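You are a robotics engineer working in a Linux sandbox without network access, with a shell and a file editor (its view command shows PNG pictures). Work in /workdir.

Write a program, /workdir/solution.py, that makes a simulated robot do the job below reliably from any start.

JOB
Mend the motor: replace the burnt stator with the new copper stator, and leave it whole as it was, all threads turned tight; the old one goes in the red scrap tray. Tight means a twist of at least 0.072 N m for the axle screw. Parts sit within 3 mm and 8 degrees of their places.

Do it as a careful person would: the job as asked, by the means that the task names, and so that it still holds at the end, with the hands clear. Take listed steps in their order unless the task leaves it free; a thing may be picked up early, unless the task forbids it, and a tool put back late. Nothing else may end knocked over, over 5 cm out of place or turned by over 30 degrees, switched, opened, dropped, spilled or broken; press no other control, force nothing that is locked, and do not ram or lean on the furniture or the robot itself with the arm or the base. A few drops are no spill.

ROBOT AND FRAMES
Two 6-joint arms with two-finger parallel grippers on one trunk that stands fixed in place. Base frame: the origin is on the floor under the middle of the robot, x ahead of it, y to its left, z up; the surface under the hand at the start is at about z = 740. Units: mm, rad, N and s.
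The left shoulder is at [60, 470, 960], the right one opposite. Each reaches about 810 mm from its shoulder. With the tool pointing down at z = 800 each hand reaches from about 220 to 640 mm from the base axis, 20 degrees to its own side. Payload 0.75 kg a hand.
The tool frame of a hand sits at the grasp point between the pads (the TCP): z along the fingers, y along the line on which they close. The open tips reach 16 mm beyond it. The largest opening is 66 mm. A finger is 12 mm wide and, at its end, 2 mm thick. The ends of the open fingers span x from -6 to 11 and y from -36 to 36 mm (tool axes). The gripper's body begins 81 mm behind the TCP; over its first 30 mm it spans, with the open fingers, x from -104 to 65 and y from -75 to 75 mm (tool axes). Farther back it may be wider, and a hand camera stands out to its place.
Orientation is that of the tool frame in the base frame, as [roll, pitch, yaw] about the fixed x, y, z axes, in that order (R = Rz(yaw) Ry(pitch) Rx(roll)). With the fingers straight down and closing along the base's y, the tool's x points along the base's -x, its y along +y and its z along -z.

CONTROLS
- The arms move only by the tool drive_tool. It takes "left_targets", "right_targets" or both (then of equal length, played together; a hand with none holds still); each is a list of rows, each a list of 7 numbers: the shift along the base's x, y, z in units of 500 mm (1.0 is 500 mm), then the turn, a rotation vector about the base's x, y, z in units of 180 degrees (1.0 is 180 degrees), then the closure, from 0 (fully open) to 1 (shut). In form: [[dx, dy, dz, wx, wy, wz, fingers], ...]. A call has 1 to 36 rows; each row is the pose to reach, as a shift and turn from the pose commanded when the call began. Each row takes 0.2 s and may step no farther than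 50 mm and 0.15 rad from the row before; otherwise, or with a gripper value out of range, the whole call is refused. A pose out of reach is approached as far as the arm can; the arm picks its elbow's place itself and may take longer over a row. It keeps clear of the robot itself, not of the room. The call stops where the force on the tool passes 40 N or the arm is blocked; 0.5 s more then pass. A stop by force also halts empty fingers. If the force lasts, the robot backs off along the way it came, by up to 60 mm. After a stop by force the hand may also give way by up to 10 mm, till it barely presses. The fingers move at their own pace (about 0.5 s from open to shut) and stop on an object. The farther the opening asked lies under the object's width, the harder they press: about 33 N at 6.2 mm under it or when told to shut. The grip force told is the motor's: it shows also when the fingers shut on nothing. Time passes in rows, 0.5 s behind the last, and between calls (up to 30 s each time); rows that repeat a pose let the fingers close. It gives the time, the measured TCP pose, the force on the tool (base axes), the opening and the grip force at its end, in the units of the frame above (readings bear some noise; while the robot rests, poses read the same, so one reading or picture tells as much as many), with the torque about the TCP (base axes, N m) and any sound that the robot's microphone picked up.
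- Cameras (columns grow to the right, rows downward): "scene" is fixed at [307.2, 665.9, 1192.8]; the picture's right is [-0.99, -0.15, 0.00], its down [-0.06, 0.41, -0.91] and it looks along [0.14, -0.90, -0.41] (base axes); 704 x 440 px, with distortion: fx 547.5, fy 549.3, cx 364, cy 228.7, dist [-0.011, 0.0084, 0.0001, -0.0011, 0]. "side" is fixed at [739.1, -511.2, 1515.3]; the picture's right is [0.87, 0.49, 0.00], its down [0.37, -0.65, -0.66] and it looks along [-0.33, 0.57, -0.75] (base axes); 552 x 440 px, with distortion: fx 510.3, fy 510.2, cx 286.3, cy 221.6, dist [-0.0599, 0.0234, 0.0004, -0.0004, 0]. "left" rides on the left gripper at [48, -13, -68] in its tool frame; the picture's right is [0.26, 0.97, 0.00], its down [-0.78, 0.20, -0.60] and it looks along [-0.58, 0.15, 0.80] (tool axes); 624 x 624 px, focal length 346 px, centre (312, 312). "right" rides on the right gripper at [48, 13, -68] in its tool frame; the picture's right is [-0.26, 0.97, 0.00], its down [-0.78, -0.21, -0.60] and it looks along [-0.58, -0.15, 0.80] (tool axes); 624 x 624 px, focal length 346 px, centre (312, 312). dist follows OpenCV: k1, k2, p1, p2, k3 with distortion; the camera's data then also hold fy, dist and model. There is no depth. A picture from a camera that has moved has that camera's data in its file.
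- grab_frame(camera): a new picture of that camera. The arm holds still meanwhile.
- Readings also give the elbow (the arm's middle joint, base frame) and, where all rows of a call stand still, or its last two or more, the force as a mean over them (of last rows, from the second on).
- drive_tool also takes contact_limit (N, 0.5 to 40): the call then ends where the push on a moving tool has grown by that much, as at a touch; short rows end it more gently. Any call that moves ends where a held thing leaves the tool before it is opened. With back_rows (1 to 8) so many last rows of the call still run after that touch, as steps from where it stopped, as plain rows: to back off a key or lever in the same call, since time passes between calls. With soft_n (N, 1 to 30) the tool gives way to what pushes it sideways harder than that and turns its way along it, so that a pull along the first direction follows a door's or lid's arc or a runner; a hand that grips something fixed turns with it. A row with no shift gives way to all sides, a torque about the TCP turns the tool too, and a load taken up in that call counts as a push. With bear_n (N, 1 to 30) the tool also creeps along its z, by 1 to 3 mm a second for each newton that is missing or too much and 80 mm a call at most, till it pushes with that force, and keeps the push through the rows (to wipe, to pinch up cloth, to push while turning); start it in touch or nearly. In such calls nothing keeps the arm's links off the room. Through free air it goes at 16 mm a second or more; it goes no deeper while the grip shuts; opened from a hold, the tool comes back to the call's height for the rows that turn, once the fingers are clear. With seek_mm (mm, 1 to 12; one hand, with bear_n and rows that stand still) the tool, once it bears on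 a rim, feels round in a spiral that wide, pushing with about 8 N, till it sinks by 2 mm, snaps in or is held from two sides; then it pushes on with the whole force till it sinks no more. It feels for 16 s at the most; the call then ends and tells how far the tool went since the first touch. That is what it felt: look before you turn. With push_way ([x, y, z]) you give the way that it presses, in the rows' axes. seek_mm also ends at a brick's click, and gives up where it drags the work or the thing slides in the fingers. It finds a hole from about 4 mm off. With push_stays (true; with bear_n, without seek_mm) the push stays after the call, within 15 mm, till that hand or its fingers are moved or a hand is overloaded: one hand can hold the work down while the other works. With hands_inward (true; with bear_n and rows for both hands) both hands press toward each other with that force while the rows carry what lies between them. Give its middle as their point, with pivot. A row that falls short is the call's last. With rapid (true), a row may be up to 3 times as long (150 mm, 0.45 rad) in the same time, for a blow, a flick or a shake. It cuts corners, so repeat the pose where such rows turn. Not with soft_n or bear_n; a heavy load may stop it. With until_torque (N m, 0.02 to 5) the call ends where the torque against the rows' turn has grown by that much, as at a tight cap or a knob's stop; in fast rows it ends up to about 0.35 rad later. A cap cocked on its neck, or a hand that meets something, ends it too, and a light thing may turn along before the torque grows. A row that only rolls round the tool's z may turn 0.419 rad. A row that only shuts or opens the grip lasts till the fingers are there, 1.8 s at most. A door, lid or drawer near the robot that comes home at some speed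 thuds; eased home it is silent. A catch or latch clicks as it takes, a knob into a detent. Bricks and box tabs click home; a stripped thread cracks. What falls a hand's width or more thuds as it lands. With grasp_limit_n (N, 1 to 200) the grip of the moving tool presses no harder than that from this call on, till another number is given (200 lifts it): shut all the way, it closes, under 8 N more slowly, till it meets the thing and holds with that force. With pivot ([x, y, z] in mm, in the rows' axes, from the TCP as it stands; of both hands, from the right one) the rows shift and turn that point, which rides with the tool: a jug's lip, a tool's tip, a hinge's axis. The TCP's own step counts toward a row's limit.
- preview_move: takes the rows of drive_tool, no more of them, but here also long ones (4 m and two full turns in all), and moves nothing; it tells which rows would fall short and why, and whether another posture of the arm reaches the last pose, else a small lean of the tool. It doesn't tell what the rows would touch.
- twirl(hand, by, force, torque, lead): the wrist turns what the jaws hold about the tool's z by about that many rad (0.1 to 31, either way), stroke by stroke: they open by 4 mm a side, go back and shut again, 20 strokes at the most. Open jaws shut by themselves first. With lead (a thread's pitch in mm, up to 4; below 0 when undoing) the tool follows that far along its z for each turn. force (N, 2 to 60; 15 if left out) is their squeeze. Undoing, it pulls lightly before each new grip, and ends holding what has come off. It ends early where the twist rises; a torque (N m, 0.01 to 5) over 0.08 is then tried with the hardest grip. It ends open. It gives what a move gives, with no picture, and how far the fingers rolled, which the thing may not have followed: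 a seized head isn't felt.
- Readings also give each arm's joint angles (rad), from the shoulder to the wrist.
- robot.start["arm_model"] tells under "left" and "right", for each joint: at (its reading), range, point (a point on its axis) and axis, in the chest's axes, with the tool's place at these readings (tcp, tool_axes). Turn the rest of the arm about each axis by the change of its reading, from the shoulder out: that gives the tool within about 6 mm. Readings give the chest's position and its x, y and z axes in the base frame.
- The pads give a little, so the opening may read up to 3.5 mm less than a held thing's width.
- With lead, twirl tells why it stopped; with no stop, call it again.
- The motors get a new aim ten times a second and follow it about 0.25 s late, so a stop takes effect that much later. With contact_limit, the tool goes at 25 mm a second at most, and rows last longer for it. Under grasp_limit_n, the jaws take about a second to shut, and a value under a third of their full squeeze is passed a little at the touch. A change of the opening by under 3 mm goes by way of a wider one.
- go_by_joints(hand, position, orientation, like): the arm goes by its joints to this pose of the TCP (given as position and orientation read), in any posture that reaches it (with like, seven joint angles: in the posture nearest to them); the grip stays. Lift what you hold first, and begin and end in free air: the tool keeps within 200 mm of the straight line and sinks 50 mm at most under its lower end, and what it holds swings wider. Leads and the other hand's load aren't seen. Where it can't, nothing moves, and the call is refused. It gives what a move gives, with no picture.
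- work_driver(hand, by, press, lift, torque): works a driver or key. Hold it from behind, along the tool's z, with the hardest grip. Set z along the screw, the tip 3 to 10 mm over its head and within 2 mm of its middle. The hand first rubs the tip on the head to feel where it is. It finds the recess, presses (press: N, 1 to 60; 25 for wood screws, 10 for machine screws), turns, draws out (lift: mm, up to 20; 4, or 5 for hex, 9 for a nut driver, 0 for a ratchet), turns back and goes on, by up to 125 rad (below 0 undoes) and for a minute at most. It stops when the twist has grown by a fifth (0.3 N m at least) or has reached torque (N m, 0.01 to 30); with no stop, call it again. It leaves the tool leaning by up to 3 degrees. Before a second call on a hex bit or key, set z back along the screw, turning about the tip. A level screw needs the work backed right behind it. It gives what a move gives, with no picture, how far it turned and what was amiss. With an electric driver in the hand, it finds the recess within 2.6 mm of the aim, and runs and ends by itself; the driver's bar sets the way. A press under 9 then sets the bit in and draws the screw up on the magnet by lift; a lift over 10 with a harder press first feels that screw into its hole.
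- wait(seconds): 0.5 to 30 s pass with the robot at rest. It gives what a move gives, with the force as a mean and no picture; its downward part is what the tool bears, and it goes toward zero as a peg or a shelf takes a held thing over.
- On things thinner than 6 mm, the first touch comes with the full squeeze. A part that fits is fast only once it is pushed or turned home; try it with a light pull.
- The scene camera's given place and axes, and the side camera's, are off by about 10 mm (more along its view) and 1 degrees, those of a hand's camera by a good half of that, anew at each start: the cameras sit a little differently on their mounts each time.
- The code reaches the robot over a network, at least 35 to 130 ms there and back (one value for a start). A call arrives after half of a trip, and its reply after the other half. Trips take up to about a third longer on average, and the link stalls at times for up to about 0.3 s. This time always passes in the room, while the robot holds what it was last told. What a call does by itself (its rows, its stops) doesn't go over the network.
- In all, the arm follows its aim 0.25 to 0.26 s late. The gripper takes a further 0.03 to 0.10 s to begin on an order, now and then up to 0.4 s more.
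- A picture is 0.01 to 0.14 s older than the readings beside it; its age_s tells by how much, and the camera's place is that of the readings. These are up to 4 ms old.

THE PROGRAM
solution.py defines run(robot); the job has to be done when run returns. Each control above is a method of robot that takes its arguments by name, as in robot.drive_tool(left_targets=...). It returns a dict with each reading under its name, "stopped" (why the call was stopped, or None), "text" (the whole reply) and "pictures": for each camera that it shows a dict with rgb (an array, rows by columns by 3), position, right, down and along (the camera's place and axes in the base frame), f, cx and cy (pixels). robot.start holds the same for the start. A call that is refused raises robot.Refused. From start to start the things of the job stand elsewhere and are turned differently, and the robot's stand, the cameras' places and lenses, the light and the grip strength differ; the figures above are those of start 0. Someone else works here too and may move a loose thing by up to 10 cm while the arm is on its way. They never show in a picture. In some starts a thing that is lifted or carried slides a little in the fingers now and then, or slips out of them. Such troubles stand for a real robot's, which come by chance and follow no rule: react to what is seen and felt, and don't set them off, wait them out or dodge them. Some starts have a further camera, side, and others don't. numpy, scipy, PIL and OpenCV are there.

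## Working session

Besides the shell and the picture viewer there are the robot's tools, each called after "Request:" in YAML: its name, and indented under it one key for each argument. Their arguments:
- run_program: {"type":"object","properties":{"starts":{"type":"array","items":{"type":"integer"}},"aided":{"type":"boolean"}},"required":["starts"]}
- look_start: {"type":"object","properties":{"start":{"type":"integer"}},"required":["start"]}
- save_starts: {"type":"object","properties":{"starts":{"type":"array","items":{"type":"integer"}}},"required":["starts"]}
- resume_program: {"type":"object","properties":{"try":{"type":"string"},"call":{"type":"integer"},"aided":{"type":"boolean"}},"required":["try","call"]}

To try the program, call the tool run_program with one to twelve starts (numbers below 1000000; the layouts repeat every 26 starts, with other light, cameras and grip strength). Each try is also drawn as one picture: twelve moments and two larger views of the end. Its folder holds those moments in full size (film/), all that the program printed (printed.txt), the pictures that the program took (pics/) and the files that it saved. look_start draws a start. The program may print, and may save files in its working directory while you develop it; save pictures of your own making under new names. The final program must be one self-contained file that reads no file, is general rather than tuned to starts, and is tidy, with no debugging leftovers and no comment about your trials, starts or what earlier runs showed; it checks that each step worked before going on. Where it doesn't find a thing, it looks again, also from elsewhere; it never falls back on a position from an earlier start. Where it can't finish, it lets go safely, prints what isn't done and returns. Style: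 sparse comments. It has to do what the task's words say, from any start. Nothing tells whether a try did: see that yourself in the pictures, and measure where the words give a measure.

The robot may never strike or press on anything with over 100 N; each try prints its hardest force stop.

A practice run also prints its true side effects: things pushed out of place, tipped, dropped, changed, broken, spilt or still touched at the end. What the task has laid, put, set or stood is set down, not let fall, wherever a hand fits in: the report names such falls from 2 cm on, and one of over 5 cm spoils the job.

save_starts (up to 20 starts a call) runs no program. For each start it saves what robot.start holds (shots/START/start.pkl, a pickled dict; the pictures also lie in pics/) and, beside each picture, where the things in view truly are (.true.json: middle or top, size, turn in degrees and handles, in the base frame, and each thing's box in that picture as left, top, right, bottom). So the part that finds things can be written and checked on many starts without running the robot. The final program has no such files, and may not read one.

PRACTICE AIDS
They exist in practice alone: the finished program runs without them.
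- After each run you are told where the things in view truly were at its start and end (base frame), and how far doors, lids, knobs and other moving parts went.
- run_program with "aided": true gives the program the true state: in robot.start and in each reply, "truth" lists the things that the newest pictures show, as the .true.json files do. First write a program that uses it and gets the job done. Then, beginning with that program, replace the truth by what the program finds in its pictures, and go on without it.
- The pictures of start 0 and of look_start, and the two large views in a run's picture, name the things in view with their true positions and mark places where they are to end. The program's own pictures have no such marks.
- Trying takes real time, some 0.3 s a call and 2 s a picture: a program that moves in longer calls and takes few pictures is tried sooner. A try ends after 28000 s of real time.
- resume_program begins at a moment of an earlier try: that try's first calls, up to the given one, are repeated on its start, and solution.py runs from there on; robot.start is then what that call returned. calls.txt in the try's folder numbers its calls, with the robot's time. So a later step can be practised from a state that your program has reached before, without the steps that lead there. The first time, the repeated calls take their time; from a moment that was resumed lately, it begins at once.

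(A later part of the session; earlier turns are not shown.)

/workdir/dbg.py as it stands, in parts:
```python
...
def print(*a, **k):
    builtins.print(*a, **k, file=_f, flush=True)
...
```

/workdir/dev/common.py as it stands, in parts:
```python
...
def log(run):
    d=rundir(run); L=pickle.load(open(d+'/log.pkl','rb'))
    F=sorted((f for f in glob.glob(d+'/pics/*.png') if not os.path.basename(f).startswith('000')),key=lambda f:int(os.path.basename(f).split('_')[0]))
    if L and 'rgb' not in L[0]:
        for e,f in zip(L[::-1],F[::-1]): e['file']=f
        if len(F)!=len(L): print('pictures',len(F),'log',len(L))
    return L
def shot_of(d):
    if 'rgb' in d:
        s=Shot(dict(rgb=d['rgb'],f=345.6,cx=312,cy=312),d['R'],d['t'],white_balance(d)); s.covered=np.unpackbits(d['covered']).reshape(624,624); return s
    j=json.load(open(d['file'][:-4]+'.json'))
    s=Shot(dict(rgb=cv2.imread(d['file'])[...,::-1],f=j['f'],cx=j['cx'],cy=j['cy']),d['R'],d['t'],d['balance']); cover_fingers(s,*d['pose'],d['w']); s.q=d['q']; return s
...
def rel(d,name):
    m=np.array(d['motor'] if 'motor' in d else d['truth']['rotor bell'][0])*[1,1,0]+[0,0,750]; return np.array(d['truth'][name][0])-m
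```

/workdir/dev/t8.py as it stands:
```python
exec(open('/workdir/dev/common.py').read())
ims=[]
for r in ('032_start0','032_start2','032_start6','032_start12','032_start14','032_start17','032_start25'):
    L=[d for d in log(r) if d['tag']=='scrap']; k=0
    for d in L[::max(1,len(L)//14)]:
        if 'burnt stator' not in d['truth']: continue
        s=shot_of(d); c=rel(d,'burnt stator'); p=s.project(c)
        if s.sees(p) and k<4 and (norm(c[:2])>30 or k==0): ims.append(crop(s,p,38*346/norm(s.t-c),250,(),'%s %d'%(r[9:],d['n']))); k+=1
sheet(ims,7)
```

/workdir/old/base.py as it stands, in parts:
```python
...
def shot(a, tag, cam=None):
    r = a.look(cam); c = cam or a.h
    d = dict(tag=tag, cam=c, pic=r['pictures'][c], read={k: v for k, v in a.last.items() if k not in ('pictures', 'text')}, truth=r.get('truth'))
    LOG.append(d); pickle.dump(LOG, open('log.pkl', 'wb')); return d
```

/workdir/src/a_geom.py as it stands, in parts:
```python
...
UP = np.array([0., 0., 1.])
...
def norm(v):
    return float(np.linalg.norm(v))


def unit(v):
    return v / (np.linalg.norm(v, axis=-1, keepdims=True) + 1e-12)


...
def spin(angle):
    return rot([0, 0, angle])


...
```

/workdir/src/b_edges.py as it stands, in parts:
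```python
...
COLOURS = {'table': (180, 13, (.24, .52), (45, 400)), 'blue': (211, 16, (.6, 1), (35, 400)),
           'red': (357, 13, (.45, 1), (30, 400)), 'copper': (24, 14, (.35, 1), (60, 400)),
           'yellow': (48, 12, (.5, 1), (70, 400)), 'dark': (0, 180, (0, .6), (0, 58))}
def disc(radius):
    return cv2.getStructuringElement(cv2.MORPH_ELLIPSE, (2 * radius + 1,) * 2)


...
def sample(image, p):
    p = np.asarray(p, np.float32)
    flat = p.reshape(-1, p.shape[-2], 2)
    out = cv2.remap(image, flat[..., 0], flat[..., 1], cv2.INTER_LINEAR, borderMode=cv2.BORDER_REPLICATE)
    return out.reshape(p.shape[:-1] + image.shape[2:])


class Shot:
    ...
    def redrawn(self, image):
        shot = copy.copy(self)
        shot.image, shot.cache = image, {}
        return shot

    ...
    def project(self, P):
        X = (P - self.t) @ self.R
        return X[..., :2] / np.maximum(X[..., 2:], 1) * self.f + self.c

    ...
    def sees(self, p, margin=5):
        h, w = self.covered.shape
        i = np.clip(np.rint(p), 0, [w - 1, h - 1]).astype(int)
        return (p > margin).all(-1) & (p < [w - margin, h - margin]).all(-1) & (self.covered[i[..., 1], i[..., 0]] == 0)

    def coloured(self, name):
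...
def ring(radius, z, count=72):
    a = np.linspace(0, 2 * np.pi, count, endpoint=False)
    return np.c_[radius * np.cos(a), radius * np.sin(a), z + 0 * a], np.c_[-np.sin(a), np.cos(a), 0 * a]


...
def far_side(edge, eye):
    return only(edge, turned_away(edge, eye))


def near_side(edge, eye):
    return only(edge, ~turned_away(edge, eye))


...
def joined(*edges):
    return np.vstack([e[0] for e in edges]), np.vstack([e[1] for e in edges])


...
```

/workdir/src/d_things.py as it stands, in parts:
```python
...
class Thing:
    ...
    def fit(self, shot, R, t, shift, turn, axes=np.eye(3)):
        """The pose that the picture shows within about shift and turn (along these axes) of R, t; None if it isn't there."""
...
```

```bash
cd /workdir && for s in 25 8; do sed -n '/STEP 1/,/STEP 3/p' runs/032_start$s/out.txt | grep -v "shift\|fit screw" | cut -c1-170; done
```

```text
STEP 1 undo the screw: call 34, 43 s, real 68 s
    #36 travel left 1 [-215.  606.  271.] yaw 1 lean 0 miss [-1. -1.  6.]
    #38 travel right 3 [ 0.  0. 99.] yaw -136 lean 0 miss [2. 2. 3.]
    #41 screw 1.18 TRUE [ 0.  0. 61.] y-90 t0 (0) TRUE [ 0.  0. 62.] y-90 t0 (0)
      land True 6 at [-0.69 -1.45 85.5 ] miss [-0.4  -0.9  -1.79] [ 0.  -0.1  0. ] sag [  2. -23.  -9.  -3.   5.   5.]
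    pinch 1.2 False 10 w 16.5 [-1.29 -1.66 82.07] rest 82.06
    #54 screw 1.28 TRUE [ 0.  0. 61.] y-90 t0 (0) TRUE [ 0.  0. 62.] y-90 t0 (0)
      land True 6 at [-0.5  -1.22 83.71] miss [0.58 0.1  0.05] [-0.1  0.   0.2] sag [  0. -23.  -7.   3.  -0.   2.]
    pinch 1.3 True 8 w 8.1 [ 0.08 -0.52 84.45] rest 82.06
    #66 screw 1.95 TRUE [ 0.  0. 61.] y-118 t0 (0) TRUE [ 0.  0. 62.] y-90 t0 (0)
      land True 2 at [-0.57 -1.2  84.04] miss [-0.53  0.    0.19] [-0.  -0.1 -0.1] sag [  1. -23.  -5.  -1.   0.   1.]
    pinch 1.9 False 4 w 16.5 [-1.1  -1.2  84.03] rest 82.06
    #73 screw 2.29 TRUE [ 0.  0. 61.] y-118 t0 (0) TRUE [ 0.  0. 62.] y-88 t0 (0)
    pinch 2.3 True 2 w 7.8 [-0.65 -1.06 84.69] rest 82.06
    #79 screw 2.87 TRUE [ 0.  0. 62.] y-148 t0 (0) TRUE [ 0. -1. 62.] y-89 t0 (0)
      land False 6 at [-0.45 -1.16 84.5 ] miss [-0.51 -1.58 -0.99] [-0.2 -0.1 -0. ] sag [  0. -21. -10.   0.   4.   3.]
    pinch 2.9 True 8 w 8.0 [-1.25 -2.16 84.45] rest 82.06
    #91 screw 3.04 TRUE [ 0.  0. 63.] y-177 t0 (0) TRUE [-1.  0. 62.] y-92 t0 (0)
      land False 6 at [-0.58 -1.4  84.59] miss [-0.64 -1.19 -3.47] [-0.4  0.3  0.2] sag [ -0. -22.  -9.   3.   1.   1.]
    pinch 3.0 False 8 w 16.7 [-1.23 -2.09 81.14] rest 82.06
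    #102 screw 3.29 TRUE [ 0.  0. 63.] y-177 t0 (0) TRUE [ 0.  0. 62.] y-87 t0 (0)
      land True 6 at [-0.55 -1.35 84.71] miss [ 0.37 -0.12 -0.35] [ 0.1 -0.   0.1] sag [  1. -22.  -5.  -0.   1.   3.]
    pinch 3.3 False 8 w 11.1 [-1.81  0.64 84.56] rest 82.06
    #113 screw 3.54 TRUE [ 0.  0. 63.] y-175 t0 (0) TRUE [ 0.  0. 62.] y-89 t0 (0)
      land True 4 at [-0.55 -1.4  84.83] miss [-0.24  0.03  0.4 ] [ 0.1 -0.2  0.1] sag [  1. -19. -11.   1.   4.   2.]
    pinch 3.5 True 6 w 7.5 [-0.57 -1.25 87.18] rest 82.06
    #123 screw 4.49 TRUE [ 0.  0. 64.] y156 t0 (0) TRUE [ 0.  0. 62.] y-89 t0 (0)
      land True 6 at [-0.69 -1.39 85.06] miss [-0.17 -0.99 -0.22] [0.2 0.1 0.2] sag [  2. -21.  -9.  -0.   2.   6.]
    pinch 4.5 True 8 w 7.9 [-1.46 -1.65 85.62] rest 82.06
    #135 screw 5.09 TRUE [ 0.  0. 64.] y125 t0 (0) TRUE [ 0.  0. 62.] y-89 t0 (0)
      land True 4 at [-0.58 -1.47 85.06] miss [0.18 0.56 0.12] [0.1 0.  0. ] sag [  1. -21.  -5.  -3.   1.   3.]
    pinch 5.1 True 6 w 7.9 [-0.9  -1.39 84.78] rest 82.06
STEP 2 take off the rotor bell: call 142, 216 s, real 240 s
    grasp right rotor bell [0.   0.52 0.  ]
    #145 travel right 2 [  3.   1. 101.] yaw 30 lean 0 miss [-2. -0. -2.]
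      #146 fit rotor bell m0.90 s0.95 n101 [-0.89 -0.1  59.52] d [-0.89 -0.1   1.52] [-0.2  0.7] y-0.1 TRUE [ 0.  0. 42.] y-90 t0 (0)
      land True 1 at [ 1.71  1.4  81.52] miss [ 0.48 -0.22 -0.29] [ 0.1  0.1 -0. ] sag [  2. -22.  -3.  -5.  -0.   4.]
      #148 fit rotor bell m0.88 s0.95 n96 [-0.77 -0.2  59.06] d [ 0.12 -0.1  -0.46] [-0.2  0.6] y-0.1 TRUE [ 0.  0. 42.] y-90 t0 (0)
      land True 3 at [ 1.83  1.29 57.06] miss [-0.07  0.51  0.06] [ 0.1  0.2 -0.1] sag [  3. -21.  -6.  -3.   1.   4.]
      #152 fit rotor bell m0.80 s0.90 n81 [-0.71 -0.11 58.58] d [ 0.06  0.09 -0.48] [-0.2  0.6] y0.0 TRUE [ 0.  0. 42.] y-90 t0 (0)
    #153 gripped [ 1.58  1.84 55.7 ] w 48.1
    #156 release at [-0.55 -0.03 58.75] F [-1.0, -0.2, 3.5]
    #163 travel right 3 [ 0.  0. 99.] yaw -136 lean 0 miss [-1.  1. -0.]
    #166 screw 3.84 TRUE [ 0.  0. 65.] y93 t0 (0) TRUE [ 0.  0. 62.] y-89 t0 (0)
      land True 5 at [-0.85 -1.12 84.99] miss [0.13 0.13 0.11] [-0.2 -0.1  0.1] sag [ -1. -21.  -6.   0.   1.   2.]
    pinch 3.8 True 7 w 7.7 [-0.73 -0.5  84.5 ] rest 82.06
    #177 screw 3.15 TRUE [ 0.  0. 66.] y64 t0 (0) TRUE [ 0.  0. 62.] y-89 t0 (0)
    pinch 3.1 True 2 w 8.0 [-1.06 -0.57 85.62] rest 82.06
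    #183 screw 3.55 TRUE [ 0.  0. 66.] y47 t0 (0) TRUE [ 0.  0. 62.] y-92 t0 (0)
      land True 6 at [-1.02 -1.   84.84] miss [ 0.25 -0.15  0.41] [ 0.1 -0.1  0.3] sag [  0. -19.  -7.   1.   1.   2.]
    pinch 3.5 True 8 w 7.9 [-1.57 -1.56 84.81] rest 82.06
    #195 screw 3.50 TRUE [ 0.  0. 66.] y18 t0 (0) TRUE [ 0.  0. 62.] y-92 t0 (0)
    pinch 3.5 True 2 w 7.9 [-1.1  -1.02 85.16] rest 82.06
    #201 screw 3.60 TRUE [ 0.  0. 66.] y-10 t0 (0) TRUE [ 0.  0. 62.] y-92 t0 (0)
    pinch 3.6 True 2 w 7.6 [-1.14 -1.18 85.15] rest 82.06
the rotor bell doesn't come up; trying again
    grasp right rotor bell [0.   0.52 0.  ]
    #209 travel right 1 [  2.   1. 102.] yaw 30 lean 1 miss [1. 1. 1.]
      #210 fit rotor bell m0.93 s0.97 n102 [-0.9  -0.14 59.2 ] d [0.14 0.1  0.26] [-0.1  0.4] y0.2 TRUE [ 0.  0. 42.] y-90 t0 (0)
      land True 1 at [ 1.69  1.37 81.2 ] miss [-0.85 -0.92 -0.23] [0.1 0.2 0.1] sag [  2. -18. -11.  -2.   1.   6.]
      #212 fit rotor bell m0.90 s0.92 n93 [-0.88 -0.25 59.  ] d [ 0.02 -0.11 -0.2 ] [-0.   0.5] y0.3 TRUE [ 0.  0. 42.] y-90 t0 (0)
      land True 2 at [ 1.71  1.26 57.  ] miss [0.09 0.09 0.2 ] [-0.  -0.1  0.3] sag [  0. -18. -13.  -0.   6.   2.]
      #215 fit rotor bell m0.80 s0.89 n76 [-0.89 -0.2  58.55] d [-0.01  0.06 -0.45] [-0.1  0.4] y0.2 TRUE [ 0.  0. 42.] y-90 t0 (0)
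    #216 gripped [ 1.79  0.92 56.19] w 48.3
    lifted [ 1.65 -0.67 94.9 ] w 48.3 held [ 2.88  0.   -2.34]
    spot right 0.58 [-116.   -4.  -10.]
    #222 travel right 3 [-114.   -3.   60.] yaw 30 lean 0 miss [0. 1. 1.]
      #223 fit rotor bell m0.94 s0.78 n57 [-115.36   -3.06   62.43] d [ 0.26  0.16 -0.54] [-0.1  0.1] y-1.0 TRUE [-115.   -2.   46.] y-90 t1 (0)
      #223 fit rotor bell m0.92 s0.76 n55 [-115.35   -3.06   62.43] d [ 0.01 -0.    0.  ] [-0.1  0.1] y-1.0 TRUE [-115.   -2.   46.] y-90 t1 (0)
      held [ 2.57  0.   -1.81] [-0.1 -0.2] w 48.3
      land True 1 at [-113.8    -2.74   29.22] miss [0.75 0.5  0.4 ] [-0.2  0.1  0.1] sag [ -0. -20.  -7.   1.  -0.   3.]
    #225 release at [-114.64   -4.41   22.21] F [-3.5, -2.3, 16.9]
      #229 fit rotor bell m0.93 s0.94 n96 [-115.08   -3.92   22.86] d [0.25 0.39 0.86] [-0.1 -0. ] y-0.4 TRUE [-114.   -3.    6.] y-90 t0 (0)
STEP 3 take off the bearing: call 229, 344 s, real 378 s
STEP 1 undo the screw: call 34, 45 s, real 70 s
    #36 travel left 1 [-260.  603.  271.] yaw -0 lean 0 miss [-2. -1.  7.]
    #38 travel right 3 [ 0.  0. 99.] yaw -138 lean 0 miss [1. 2. 2.]
    #41 screw 2.61 TRUE [ 0.  0. 61.] y-90 t0 (0) TRUE [ 0.  0. 62.] y-90 t0 (0)
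      land True 5 at [-0.65 -0.97 85.5 ] miss [0.21 0.08 0.88] [ 0.1 -0.2 -0.1] sag [ -0. -24.  -4.   1.  -0.  -2.]
    pinch 2.6 True 9 w 8.0 [-1.35 -1.58 84.8 ] rest 84.69
    #54 screw 2.70 TRUE [ 0.  0. 61.] y-119 t0 (0) TRUE [ 0.  0. 62.] y-90 t0 (0)
      land False 6 at [-0.8  -1.04 87.04] miss [ 0.74 -0.13  2.3 ] [ 0.2 -0.   0.1] sag [ -1. -19. -13.  -1.   5.   2.]
    pinch 2.7 True 8 w 7.6 [-1.38 -1.07 87.83] rest 84.69
    #66 screw 2.91 TRUE [ 0.  0. 62.] y-141 t0 (0) TRUE [ 0.  0. 62.] y-90 t0 (0)
      land False 6 at [-0.71 -0.91 87.14] miss [-1.64 -0.66 -2.06] [-0.2  0.2  0.2] sag [ -1. -22. -16.   2.   5.   2.]
    pinch 2.9 True 8 w 7.5 [-1.74 -1.26 87.98] rest 84.69
  #75 124s drive_tool {} stopped in row 14 (right hand): the held thing left the tool; the commanded pose is now the measured one []
    #79 travel right 3 [ 0.  0. 99.] yaw 152 lean 0 miss [-1. -1. -1.]
    #82 screw 4.51 TRUE [ 0.  0. 63.] y129 t0 (0) TRUE [ 0.  0. 62.] y-90 t0 (0)
      land True 3 at [-0.67 -0.98 87.69] miss [-0.14 -0.57  0.35] [0.1 0.1 0. ] sag [  1. -22.  -9.  -0.   3.   1.]
    pinch 4.5 True 5 w 7.9 [-1.93 -1.35 88.62] rest 84.69
    #91 screw 4.96 TRUE [ 0.  0. 64.] y99 t0 (0) TRUE [ 0.  0. 62.] y-90 t0 (0)
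      land True 1 at [-0.67 -1.07 87.69] miss [-0.    0.28  0.46] [0.  0.  0.2] sag [  0. -22.  -7.  -1.   2.   4.]
    pinch 5.0 True 3 w 7.3 [-0.98 -1.18 88.25] rest 84.69
    #98 screw 5.27 TRUE [ 0.  0. 64.] y72 t0 (0) TRUE [ 0.  0. 62.] y-90 t0 (0)
      land True 3 at [-0.8  -1.17 87.69] miss [-0.01 -0.12  0.24] [-0.1  0.2  0.3] sag [  0. -21. -14.   2.   1.   0.]
    pinch 5.3 True 5 w 7.7 [-0.5  -0.5  87.73] rest 84.69
STEP 2 take off the rotor bell: call 104, 169 s, real 186 s
    grasp right rotor bell [0.   0.52 0.  ]
    #106 travel right 1 [  3.   1. 101.] yaw 30 lean 0 miss [ 1. -1.  0.]
      #107 fit rotor bell m0.95 s0.98 n99 [-0.75 -0.33 60.23] d [-0.75 -0.33  2.23] [0.  0.2] y0.0 TRUE [ 0.  0. 42.] y-90 t0 (0)
      land True 1 at [ 1.85  1.17 82.23] miss [ 0.31 -0.69 -0.19] [ 0.1 -0.1 -0.2] sag [  1. -19. -19.   1.   5.  -1.]
      #109 fit rotor bell m0.94 s0.97 n99 [-0.81 -0.27 59.79] d [-0.06  0.06 -0.45] [-0.1  0.2] y-0.1 TRUE [ 0.  0. 42.] y-90 t0 (0)
      land True 3 at [ 1.79  1.23 57.79] miss [-0.05 -0.1  -0.64] [ 0.   0.2 -0.2] sag [  0. -21. -13.   1.   3.   1.]
      #113 fit rotor bell m0.88 s0.95 n84 [-0.85 -0.23 59.06] d [-0.04  0.04 -0.73] [-0.1  0.1] y-0.3 TRUE [ 0.  0. 42.] y-90 t0 (0)
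    #114 gripped [ 2.01  0.98 56.66] w 48.1
    #117 release at [-0.26 -0.31 63.26] F [4.4, 2.3, -1.1]
    #124 travel right 3 [ 0.  0. 99.] yaw -138 lean 0 miss [1. 1. 2.]
    #127 screw 4.59 TRUE [ 0.  0. 65.] y41 t0 (0) TRUE [ 0.  0. 62.] y-91 t0 (0)
      land True 4 at [-0.83 -0.69 87.69] miss [-0.52 -0.23 -0.35] [-0.2  0.2 -0. ] sag [  1. -24.  -8.   1.   1.   3.]
    pinch 4.6 True 6 w 7.8 [-1.04 -0.92 86.63] rest 84.69
    #137 screw 4.33 TRUE [ 0.  0. 66.] y12 t0 (0) TRUE [ 0.  0. 62.] y-91 t0 (0)
      land False 6 at [-1.2  -0.73 87.69] miss [-0.73  1.01 -1.21] [0.  0.  0.1] sag [  1. -23.  -7.  -1.   1.   4.]
    pinch 4.3 True 8 w 7.7 [-1.03 -1.3  87.08] rest 84.69
    #149 screw 5.18 TRUE [ 0.  0. 66.] y-14 t0 (0) TRUE [ 0.  0. 62.] y-91 t0 (0)
      land False 6 at [-1.02 -0.97 87.69] miss [-1.53 -0.52 -3.59] [-0.2  0.4 -0. ] sag [  1. -20. -16.   1.   8.   1.]
    pinch 5.2 True 8 w 7.3 [-0.53 -0.78 88.18] rest 84.69
the rotor bell doesn't come up; trying again
STEP 3 take off the bearing: call 161, 259 s, real 275 s
```

```bash
cd /workdir && grep "land" runs/031_start1/out.txt | cut -c1-150 | head -70; for s in 0 2 12 14 17; do echo $s; grep " screw [0-9-]" runs/032_start$s/out.txt | awk '{printf "%s/%s ", $3, $8}'; echo; done
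```

```text
      land True 2 at [-0.42 -1.23 85.5 ] miss [ 0.25 -0.07 -0.47] [ 0.2 -0.2 -0.1] sag [  0. -20.  -9.   0.   4.   3.]
      land True 2 at [-0.46 -1.18 85.5 ] miss [ 0.17 -0.44 -0.11] [-0.1  0.1 -0. ] sag [  3. -19. -10.  -0.   4.   4.]
      land True 2 at [-0.55 -1.19 85.13] miss [-0.34  0.06 -0.09] [-0.2  0.1 -0.3] sag [  0. -19. -10.   0.   2.   1.]
      land True 3 at [-0.44 -1.19 85.99] miss [0.52 0.14 0.48] [-0.2 -0.2 -0.1] sag [  2. -21.  -6.   3.  -0.   4.]
      land False 6 at [-0.33 -1.03 86.59] miss [0.29 1.31 0.74] [-0.1 -0.1  0.1] sag [  0. -22.  -3.   2.  -2.   0.]
      land True 5 at [-0.86 -1.21 86.19] miss [-0.32 -0.27  0.47] [ 0.1  0.  -0. ] sag [  1. -20.  -7.  -0.  -1.   4.]
      land True 1 at [-0.64 -1.15 86.63] miss [0.33 0.09 0.18] [-0.  -0.1 -0.1] sag [  1. -20.  -6.   1.  -0.   3.]
      land True 1 at [ 2.07  1.26 81.41] miss [-0.3  -0.04 -0.62] [-0.1  0.1  0.1] sag [  1. -21.  -6.   2.  -1.   3.]
      land True 1 at [ 1.94  1.23 57.1 ] miss [0.16 0.11 0.72] [ 0.1  0.2 -0.2] sag [  2. -22.  -3.  -1.  -5.   2.]
      land True 2 at [114.54 -62.66  29.45] miss [ 0.33 -0.16 -0.46] [0.1 0.3 0.1] sag [  1. -26.  -2.  -0.  -4.   1.]
      land True 1 at [ 1.65  1.02 85.94] miss [ 0.48 -0.17  2.18] [ 0.3 -0.1  0.1] sag [  2. -22.  -4.  -3.  -3.   5.]
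      land True 4 at [ 1.73  1.01 61.22] miss [-0.03  0.86  0.26] [ 0.2 -0.   0.2] sag [  1. -22.  -5.  -0.  -2.   6.]
      land True 1 at [  43.26 -110.13   17.36] miss [ 0.27  0.29 -0.04] [ 0.  -0.  -0.2] sag [  1. -22.  -4.  -0.  -2.   2.]
      land True 1 at [ 2.6  1.5 69. ] miss [-0.11 -0.65 -0.07] [-0.1  0.   0.2] sag [  1. -22.  -5.   1.  -2.   5.]
      land True 1 at [ 2.6  1.5 45. ] miss [0.19 0.38 0.74] [ 0.1 -0.1 -0.1] sag [  1. -21.  -5.   1.  -2.   4.]
      land True 1 at [-132.15  196.08   24.35] miss [ 0.73 -0.53 -1.75] [-0.   0.1 -0. ] sag [  2. -23.  -5.   0.  -0.   5.]
      land True 1 at [-107.95  -34.94   33.34] miss [-0.34  0.51  2.27] [ 0.1 -0.  -0.1] sag [  2. -19.  -5.  -1.  -3.   4.]
      land True 1 at [-107.64  -35.01    9.67] miss [0.59 0.07 0.38] [-0.  -0.1  0.2] sag [  2. -18.  -5.   1.  -3.   5.]
      land True 2 at [ 3.55  2.09 84.42] miss [ 0.03 -0.01 -0.4 ] [-0.   0.1 -0.2] sag [  1. -22.  -6.  -0.  -1.   2.]
      land True 1 at [  42.54 -110.56   32.54] miss [0.35 0.16 0.39] [-0.1  0.1 -0.1] sag [  1. -23.  -2.   1.  -4.   1.]
      land True 4 at [  42.35 -110.56    8.61] miss [-0.1   0.32  0.29] [-0.1 -0.1  0. ] sag [  1. -18.  -9.   2.  -0.   1.]
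      land True 3 at [ 2.33  1.22 82.92] miss [-0.14  0.2   0.78] [ 0.2 -0.2 -0.2] sag [  1. -17. -11.   0.   3.   2.]
      land True 1 at [114.69 -62.97  45.54] miss [ 0.06 -0.79 -0.8 ] [ 0.1  0.1 -0.1] sag [  3. -18. -12.  -2.   3.   3.]
      land True 1 at [114.9  -62.82  21.22] miss [-0.63  0.21 -0.69] [-0.1  0.2  0.1] sag [  2. -20. -10.  -1.   0.   2.]
      land True 4 at [ 2.22  1.39 75.78] miss [0.15 0.02 0.23] [ 0.   0.1 -0.2] sag [  2. -23.  -5.  -2.  -2.   2.]
      land True 5 at [-1.17 -1.26 86.63] miss [-0.5  -0.22  0.34] [-0.1  0.1  0.3] sag [  1. -21.  -7.   1.   0.   2.]
      land True 6 at [-1.26 -1.3  85.5 ] miss [-0.22  1.03 -0.34] [-0.1  0.1  0.2] sag [  1. -20.  -7.   0.   1.   3.]
      land True 1 at [-1.28 -1.32 85.5 ] miss [-0.2  -0.06  0.17] [-0.1  0.1 -0.3] sag [  1. -21.  -6.   1.  -1.  -2.]
      land True 2 at [-1.3  -1.34 85.5 ] miss [-0.56  0.18  0.22] [-0.  -0.1  0.3] sag [  0. -20.  -6.   3.  -0.  -1.]
      land True 3 at [-1.43 -1.4  85.5 ] miss [-0.17 -0.57  0.12] [-0.  -0.1  0.1] sag [  1. -21.  -8.   0.   1.   3.]
      land True 1 at [-1.42 -1.3  85.5 ] miss [-0.24  0.03  0.17] [-0.2  0.  -0.2] sag [ -0. -21.  -6.   2.  -2.  -2.]
      land True 1 at [-1.35 -1.16 85.5 ] miss [ 0.44 -0.4  -0.25] [ 0.2 -0.2  0.1] sag [  1. -20. -10.   1.   4.   1.]
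0
1.43/61.] 0.65/61.] 1.14/62.] 4.05/63.] 2.73/64.] 3.64/64.] 4.18/65.] 
2
1.18/61.] 1.63/61.] 2.03/62.] 2.76/63.] 3.68/64.] 4.32/64.] 4.94/65.] 
12
2.17/61.] 2.69/61.] 3.32/62.] 3.13/63.] 3.64/64.] 4.05/64.] 4.84/65.] 
14
1.41/61.] 2.14/61.] 2.60/62.] 3.31/63.] 3.90/64.] 3.93/64.] 5.39/65.] 
17
1.59/61.] 1.38/61.] 1.52/62.] 1.96/63.] 3.05/64.] 2.54/64.] 3.93/65.] 3.63/66.] 4.43/66.] 
```

```bash
cd /workdir && cat > dev/t9.py <<'E'
exec(open('/workdir/dev/common.py').read())
for r in ('032_start0','032_start2','032_start6','032_start12','032_start14','032_start17','032_start25'):
    L=[d for d in log(r) if d['tag']=='scrap']; k=0
    for d in L[::max(1,len(L)//14)]:
        if 'burnt stator' not in d['truth'] or d['load']: continue
        s=shot_of(d); c=rel(d,'burnt stator'); p=s.project(c)
        if s.sees(p) and k<2 and norm(c[:2])>30:
            k+=1; t=c+8.5*UP; eye=s.t-t
            out=[]
            for P in (ring(14,-1)[0], near_side(ring(19.4,-9),eye)[0], ring(6.3,0)[0], near_side(ring(25,-17),eye)[0], ring(50,-17)[0]):
                px=sample(s.image,s.project(P+t)); out.append(np.percentile(px,[20,50,80],axis=0).astype(int).tolist()[1]+[int(np.percentile(px.max(1),90))])
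            print(r,d['n'],d['balance'],*out)
E
python3 dev/t9.py; python3 dev/t8.py
```

```text
032_start0 185 [0.77 0.79 0.82] [7, 7, 6, 15] [14, 23, 23, 34] [19, 19, 18, 23] [31, 53, 54, 80] [50, 82, 81, 122]
032_start0 196 [0.77 0.79 0.82] [25, 24, 22, 40] [14, 23, 21, 45] [41, 40, 37, 45] [88, 138, 138, 142] [94, 148, 148, 157]
032_start2 317 [0.92 0.92 0.93] [9, 8, 7, 20] [17, 25, 24, 43] [19, 19, 17, 24] [49, 79, 79, 96] [58, 95, 94, 128]
032_start2 429 [0.85 0.86 0.86] [10, 9, 7, 18] [11, 12, 10, 20] [21, 22, 20, 27] [38, 61, 61, 84] [60, 97, 97, 136]
032_start6 309 [1.03 1.01 1.02] [9, 8, 7, 22] [26, 35, 33, 41] [28, 28, 26, 34] [64, 101, 103, 105] [81, 129, 129, 148]
032_start6 369 [1.03 1.01 1.02] [17, 15, 14, 31] [30, 44, 43, 49] [34, 33, 30, 35] [67, 106, 107, 110] [83, 132, 133, 150]
032_start12 199 [1.11 1.11 1.09] [32, 45, 43, 86] [24, 41, 40, 106] [12, 12, 11, 43] [56, 90, 89, 110] [72, 117, 116, 148]
032_start12 233 [1.   0.98 0.96] [9, 8, 7, 19] [12, 12, 11, 22] [23, 24, 21, 26] [42, 68, 68, 72] [62, 99, 99, 128]
032_start14 199 [1.34 1.3  1.24] [8, 8, 7, 25] [24, 25, 23, 34] [30, 28, 26, 33] [55, 89, 90, 94] [74, 117, 117, 146]
032_start14 243 [1.34 1.3  1.24] [6, 5, 5, 18] [25, 40, 40, 46] [25, 24, 23, 27] [52, 85, 84, 93] [68, 110, 109, 141]
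032_start17 196 [0.93 0.95 0.95] [7, 7, 6, 19] [11, 11, 9, 21] [17, 19, 18, 22] [38, 63, 63, 65] [58, 94, 93, 131]
032_start17 216 [0.91 0.93 0.95] [7, 6, 5, 17] [16, 23, 22, 28] [20, 19, 18, 23] [38, 61, 61, 68] [54, 86, 86, 108]
032_start25 302 [0.88 0.92 0.91] [11, 8, 7, 18] [17, 24, 23, 30] [22, 22, 20, 25] [42, 66, 66, 77] [79, 113, 111, 144]
032_start25 390 [0.88 0.92 0.91] [10, 11, 9, 20] [28, 37, 35, 51] [25, 24, 22, 26] [63, 103, 103, 107] [75, 121, 121, 151]
```

View /workdir/m.png

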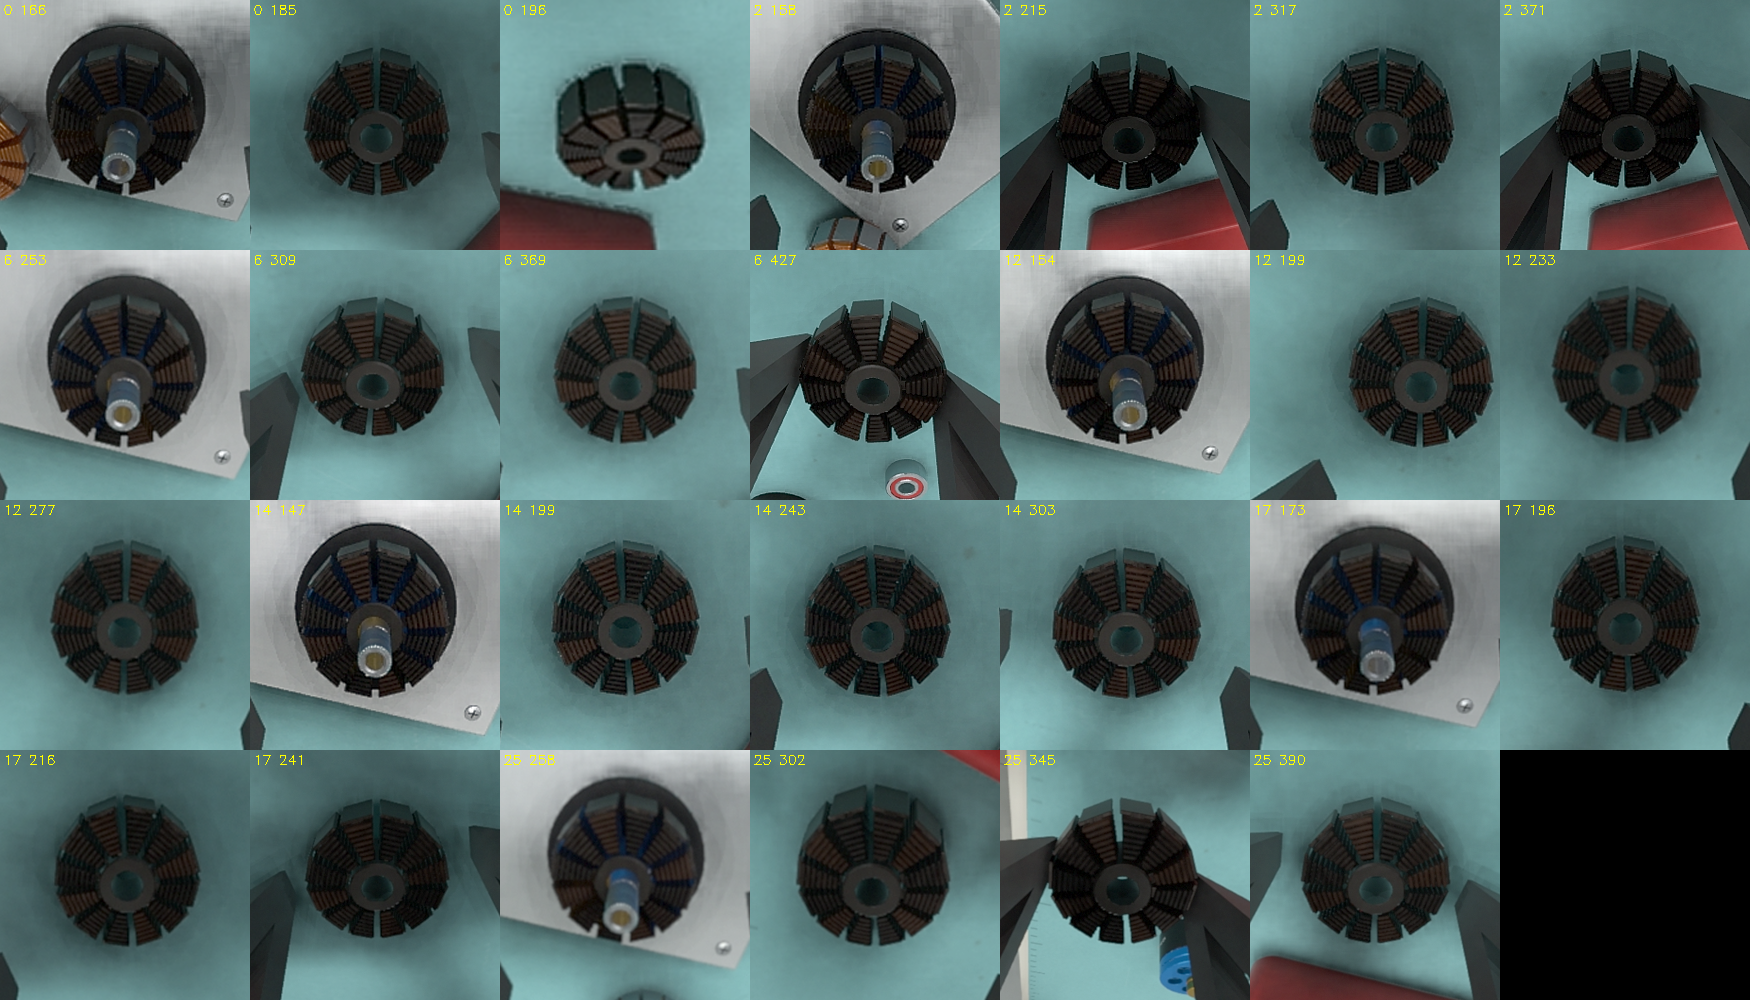

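```bash
cd /workdir && cat > dev/t10.py <<'E'
exec(open('/workdir/dev/common.py').read())
rng=np.random.default_rng(0)
S=[]
for r in ('032_start0','032_start2','032_start6','032_start12','032_start14','032_start17','032_start25'):
    L=[d for d in log(r) if d['tag']=='scrap' and 'burnt stator' in d['truth'] and not d['load']]
    for d in L[::max(1,len(L)//14)]:
        s=shot_of(d); c=rel(d,'burnt stator')
        if s.sees(s.project(c),60) and norm(c[:2])>30 and d['truth']['burnt stator'][2]<5: S.append((r,d,s,c+8.5*UP))
print(len(S))
COLOURS['black']=(0,180,(0,1),(-1,36))
def test(name,cls,show=False):
    E=[];bad=0;ms=[]
    for r,d,s,t in S:
        p=cls(); f=p.fit(s,spin(np.radians(d['truth']['burnt stator'][1]+90)+rng.normal()*.05),t+rng.normal(size=3)*[2,2,1],(8,8,4),(.015,.015,.2))
        if not f: bad+=1; print('  fail',r,d['n']); continue
        u=unit((t-s.t)*[1,1,0]); e=f.t-t; E.append([e@u,np.cross(u,e)[2],e[2]]); ms.append((f.match,f.share))
    print(name,'bad',bad,'mean',np.mean(E,0),'sd',np.std(E,0),'match/share min',np.min(ms,0),'med',np.median(ms,0))
def mk(rf,zf,rn,zn,hub):
    class B(BurntStator):
        colour='black'
        def prepare(self,shot,t):
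            size = int(np.clip(.5 * shot.f[0] / norm(t - shot.t) + .5, 1, 3))
            return shot.redrawn(60*np.log(cv2.morphologyEx(shot.image, cv2.MORPH_CLOSE, disc(size))+8)), cv2.GaussianBlur(shot.coloured('black'),(0,0),1.5)
        def outline(self,eye,grow=0):
            return joined(far_side(ring(rf+grow,zf),eye),near_side(ring(rn+grow,zn),eye),*([ring(7.8,0,30)] if hub else []))
        def areas(self,eye):
            return self.windings, joined(far_side(ring(23,-1),eye),near_side(ring(23,-16),eye))[0]
    return B
test('old',BurntStator)
test('a',mk(19.2,-1,19.4,-16,0))
test('b',mk(19.8,-2,19.8,-15,0))
test('c',mk(19.8,-2,19.8,-15,1))
test('d',mk(19.8,-1,19.8,-16,1))
E
python3 dev/t10.py
```

```text
90
old bad 0 mean [-2.09  0.16  1.93] sd [1.28 1.61 1.63] match/share min [0.35 0.49] med [0.9  0.71]
a bad 0 mean [-1.99  0.17  1.88] sd [1.28 1.44 1.57] match/share min [0.6  0.51] med [1.   0.69]
b bad 0 mean [-1.91  0.22  1.53] sd [1.28 1.46 1.48] match/share min [0.55 0.6 ] med [1.   0.81]
c bad 0 mean [-1.91  0.25  1.62] sd [1.1  1.46 1.42] match/share min [0.59 0.4 ] med [1.   0.77]
d bad 0 mean [-1.19  0.24 -0.02] sd [1.21 1.47 1.44] match/share min [0.6  0.57] med [1.   0.68]
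```

```bash
cd /workdir && for x in "25 420 432" "25 443 453" "25 598 606" "17 164 174" "17 296 306" "14 487 497" "6 279 289"; do set -- $x; echo "== $1"; sed -n "$2,$3p" runs/032_start$1/out.txt | cut -c1-175; done; for s in 0 2 6 12 14 17 25; do echo $s $(grep -c gripped runs/032_start$s/out.txt); done
```

```text
== 25
    #664 gripped [-186.56   84.84   12.06] w 40.2
    lifted [-187.01   84.22   30.47] w 40.2 held [4.84 0.   2.67]
the burnt stator isn't in the tray; trying again
    spot right inf None
    spot right 3.62 [-152.  296.  -10.]
    #670 travel right 2 [-151.  297.   56.] yaw 60 lean 17 miss [-1.  1.  0.]
  #672 990s drive_tool {} stopped in row 5 (right hand): the held thing left the tool; the commanded pose is now the measured one []
the burnt stator slipped out of the fingers; trying again
  HUNT burnt stator [-153.52  294.26   21.63]
    #676 travel right 1 [-179.  247.  120.] yaw 61 lean 0 miss [-1. -0. -3.]
      #678 fit burnt stator m0.95 s0.82 n59 [-153.63  300.34    6.84] d [ 1.56  2.47 -5.16] [-0.5  0.4] y0.1 TRUE [-152.  301.   -1.] y-94 t0 (0)
    #679 travel right 1 [-180.  252.   72.] yaw 62 lean 0 miss [-0.  0. -3.]
      #680 fit burnt stator m0.85 s0.74 n53 [-153.28  300.64    6.03] d [ 0.35  0.3  -0.81] [-0.4  0.4] y0.1 TRUE [-152.  301.   -1.] y-94 t0 (0)
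== 25
      land True 4 at [-153.26  299.68   14.14] miss [-0.08  0.15  0.07] [ 0.2  0.1 -0. ] sag [ -2. -25.  -6.   5.   2.  -2.]
      #695 fit burnt stator m0.97 s0.68 n49 [-153.29  302.51   10.36] d [-0.16 -0.17 -0.78] [ 0.  -0.2] y-2.5 TRUE [-152.  301.   -1.] y-94 t0 (0)
    #696 gripped [-152.25  299.56   14.29] w 39.7
    lifted [-152.24  300.48   32.1 ] w 40.8 held [2.88 0.   3.94]
    spot left inf None
    spot left 3.77 [-188.   92.  -10.]
  #700 1033s drive_tool {} stopped in row 1 (left hand): the held thing left the tool; the commanded pose is now the measured one []
the burnt stator slipped out of the fingers; trying again
  HUNT burnt stator [-150.98  302.99   33.96]
    #704 travel left 1 [-170.  326.  120.] yaw -51 lean 0 miss [-3. -1. -5.]
      #706 fit burnt stator NONE [-106.94   23.69   12.  ] TRUE [-151.  300.   -1.] y-93 t0 (0)
== 25
      #923 fit burnt stator m0.91 s0.60 n43 [-148.79  301.1    10.31] d [-0.11 -0.45 -1.02] [0.1 0.4] y-2.4 TRUE [-148.  299.   -1.] y-92 t0 (0)
    #924 gripped [-147.84  299.03   14.03] w 39.8
    lifted [-149.48  302.02   29.62] w 39.8 held [2.02 0.   3.72]
the burnt stator isn't in the tray; trying again
    spot left inf None
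    spot left 3.76 [-188.   92.  -10.]
  #929 1390s drive_tool {} stopped in row 9 (left hand): the held thing left the tool; the commanded pose is now the measured one []
Traceback (most recent call last):
  File "solution.py", line 1602, in run
== 17
      #241 fit burnt stator m0.32 s0.66 n47 [-173.61  161.77    8.71] d [ 0.35 -0.21 -0.87] [-0.   0.4] y1.4 TRUE [-172.  162.   -1.] y-87 t0 (0)
    #242 gripped [-171.21  163.11   12.72] w 39.7
    lifted [-173.64  159.84   27.68] w 39.7 held [2.75 0.   4.  ]
    spot right inf None
    spot right 0.21 [-176.  164.  -10.]
    #246 travel right 1 [-174.  165.   51.] yaw 30 lean 0 miss [-0. -2.  1.]
  #248 368s drive_tool {} stopped in row 6 (right hand): the held thing left the tool; the commanded pose is now the measured one []
the burnt stator slipped out of the fingers; trying again
  HUNT burnt stator [-178.1   165.58   20.12]
    #252 travel right 1 [-190.  138.  120.] yaw 67 lean 0 miss [-1. -3. -4.]
      #254 fit burnt stator m0.74 s0.82 n59 [-183.99  161.     10.84] d [-0.32  1.85 -1.16] [-0.1  0.1] y0.2 TRUE [-183.  162.   -1.] y-88 t0 (0)
== 17
      #410 fit burnt stator m0.88 s0.70 n50 [-175.21  167.73    9.38] d [ 0.14 -0.17 -0.99] [ 0.5 -0.4] y-1.8 TRUE [-173.  166.   -1.] y-103 t0 (0)
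    #411 gripped [-173.75  164.67   13.5 ] w 39.6
    lifted [-173.56  166.27   31.12] w 39.6 held [3.4  0.   4.11]
    spot left inf None
    spot left 0.27 [-176.  164.  -10.]
    #415 travel left 1 [-174.  161.   51.] yaw -60 lean 0 miss [-0.  2. -2.]
  #417 613s drive_tool {} stopped in row 5 (left hand): the held thing left the tool; the commanded pose is now the measured one []
the burnt stator slipped out of the fingers; trying again
  HUNT burnt stator [-180.8   159.33   20.56]
    #421 travel left 1 [-195.  186.  120.] yaw -62 lean 0 miss [ 0. -0. -2.]
      #423 fit burnt stator NONE [ -16.57 -106.31   12.  ] TRUE [-180.  166.   -1.] y-102 t0 (0)
== 14
      #672 fit burnt stator m0.94 s0.75 n54 [-164.45  150.65   10.12] d [-1.81 -0.85 -0.29] [-0.2 -0.2] y1.5 TRUE [-163.  151.   -1.] y-92 t0 (0)
      land True 1 at [-161.89  152.22   37.12] miss [-0.55 -0.08 -0.04] [0.  0.3 0.2] sag [  2. -20. -10.  -1.   3.   8.]
      #674 fit burnt stator m0.95 s0.68 n49 [-164.16  150.76    9.47] d [ 0.29  0.11 -0.64] [0.1 0.1] y1.4 TRUE [-163.  151.   -1.] y-92 t0 (0)
      land True 4 at [-161.6   152.33   12.47] miss [-0.59 -0.92  0.02] [ 0.1  0.2 -0. ] sag [  1. -21. -11.  -3.   3.   5.]
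      #679 fit burnt stator m0.84 s0.74 n53 [-163.88  150.6     8.09] d [ 0.29 -0.16 -1.39] [0.  0.1] y1.4 TRUE [-163.  151.   -1.] y-92 t0 (0)
    #680 gripped [-161.6   152.19   12.58] w 40.3
the burnt stator slipped out of the fingers; trying again
  #684 964s drive_tool {} stopped in row 1 (right hand): the held thing left the tool; the commanded pose is now the measured one []
  HUNT burnt stator [-163.11  150.04   28.24]
    #687 travel right 1 [-176.  123.  120.] yaw 65 lean 0 miss [ 0.  1. -3.]
      #689 fit burnt stator NONE [-125.1   205.46   12.  ] TRUE [-164.  150.   -1.] y-92 t0 (0)
== 6
      land False 4 at [-159.03  126.38   11.24] miss [ 1.45  0.83 -0.74] [-0.  -0.1  0.1] sag [  1. -24.   1.   1.  -2.   1.]
      #445 fit burnt stator m0.95 s0.68 n49 [-161.49  124.43    7.64] d [ 0.06 -0.32 -0.61] [0.4 0.3] y2.8 TRUE [-161.  125.   -1.] y-101 t0 (0)
    #446 gripped [-157.17  127.4    10.3 ] w 39.7
    lifted [-157.68  124.3    25.5 ] w 40.5 held [5.25 0.   2.64]
    spot right inf None
    spot right 0.10 [-164.  128.  -10.]
  #450 641s drive_tool {} stopped in row 1 (right hand): the held thing left the tool; the commanded pose is now the measured one []
the burnt stator slipped out of the fingers; trying again
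  HUNT burnt stator [-163.59  125.48   36.23]
    #454 travel right 1 [-179.  100.  120.] yaw 60 lean 0 miss [  0.  -3. -10.]
      #456 fit burnt stator NONE [-106.89  193.66   12.  ] TRUE [-161.  122.   -1.] y-102 t0 (0)
0 3
2 35
6 38
12 31
14 36
17 18
25 30
```

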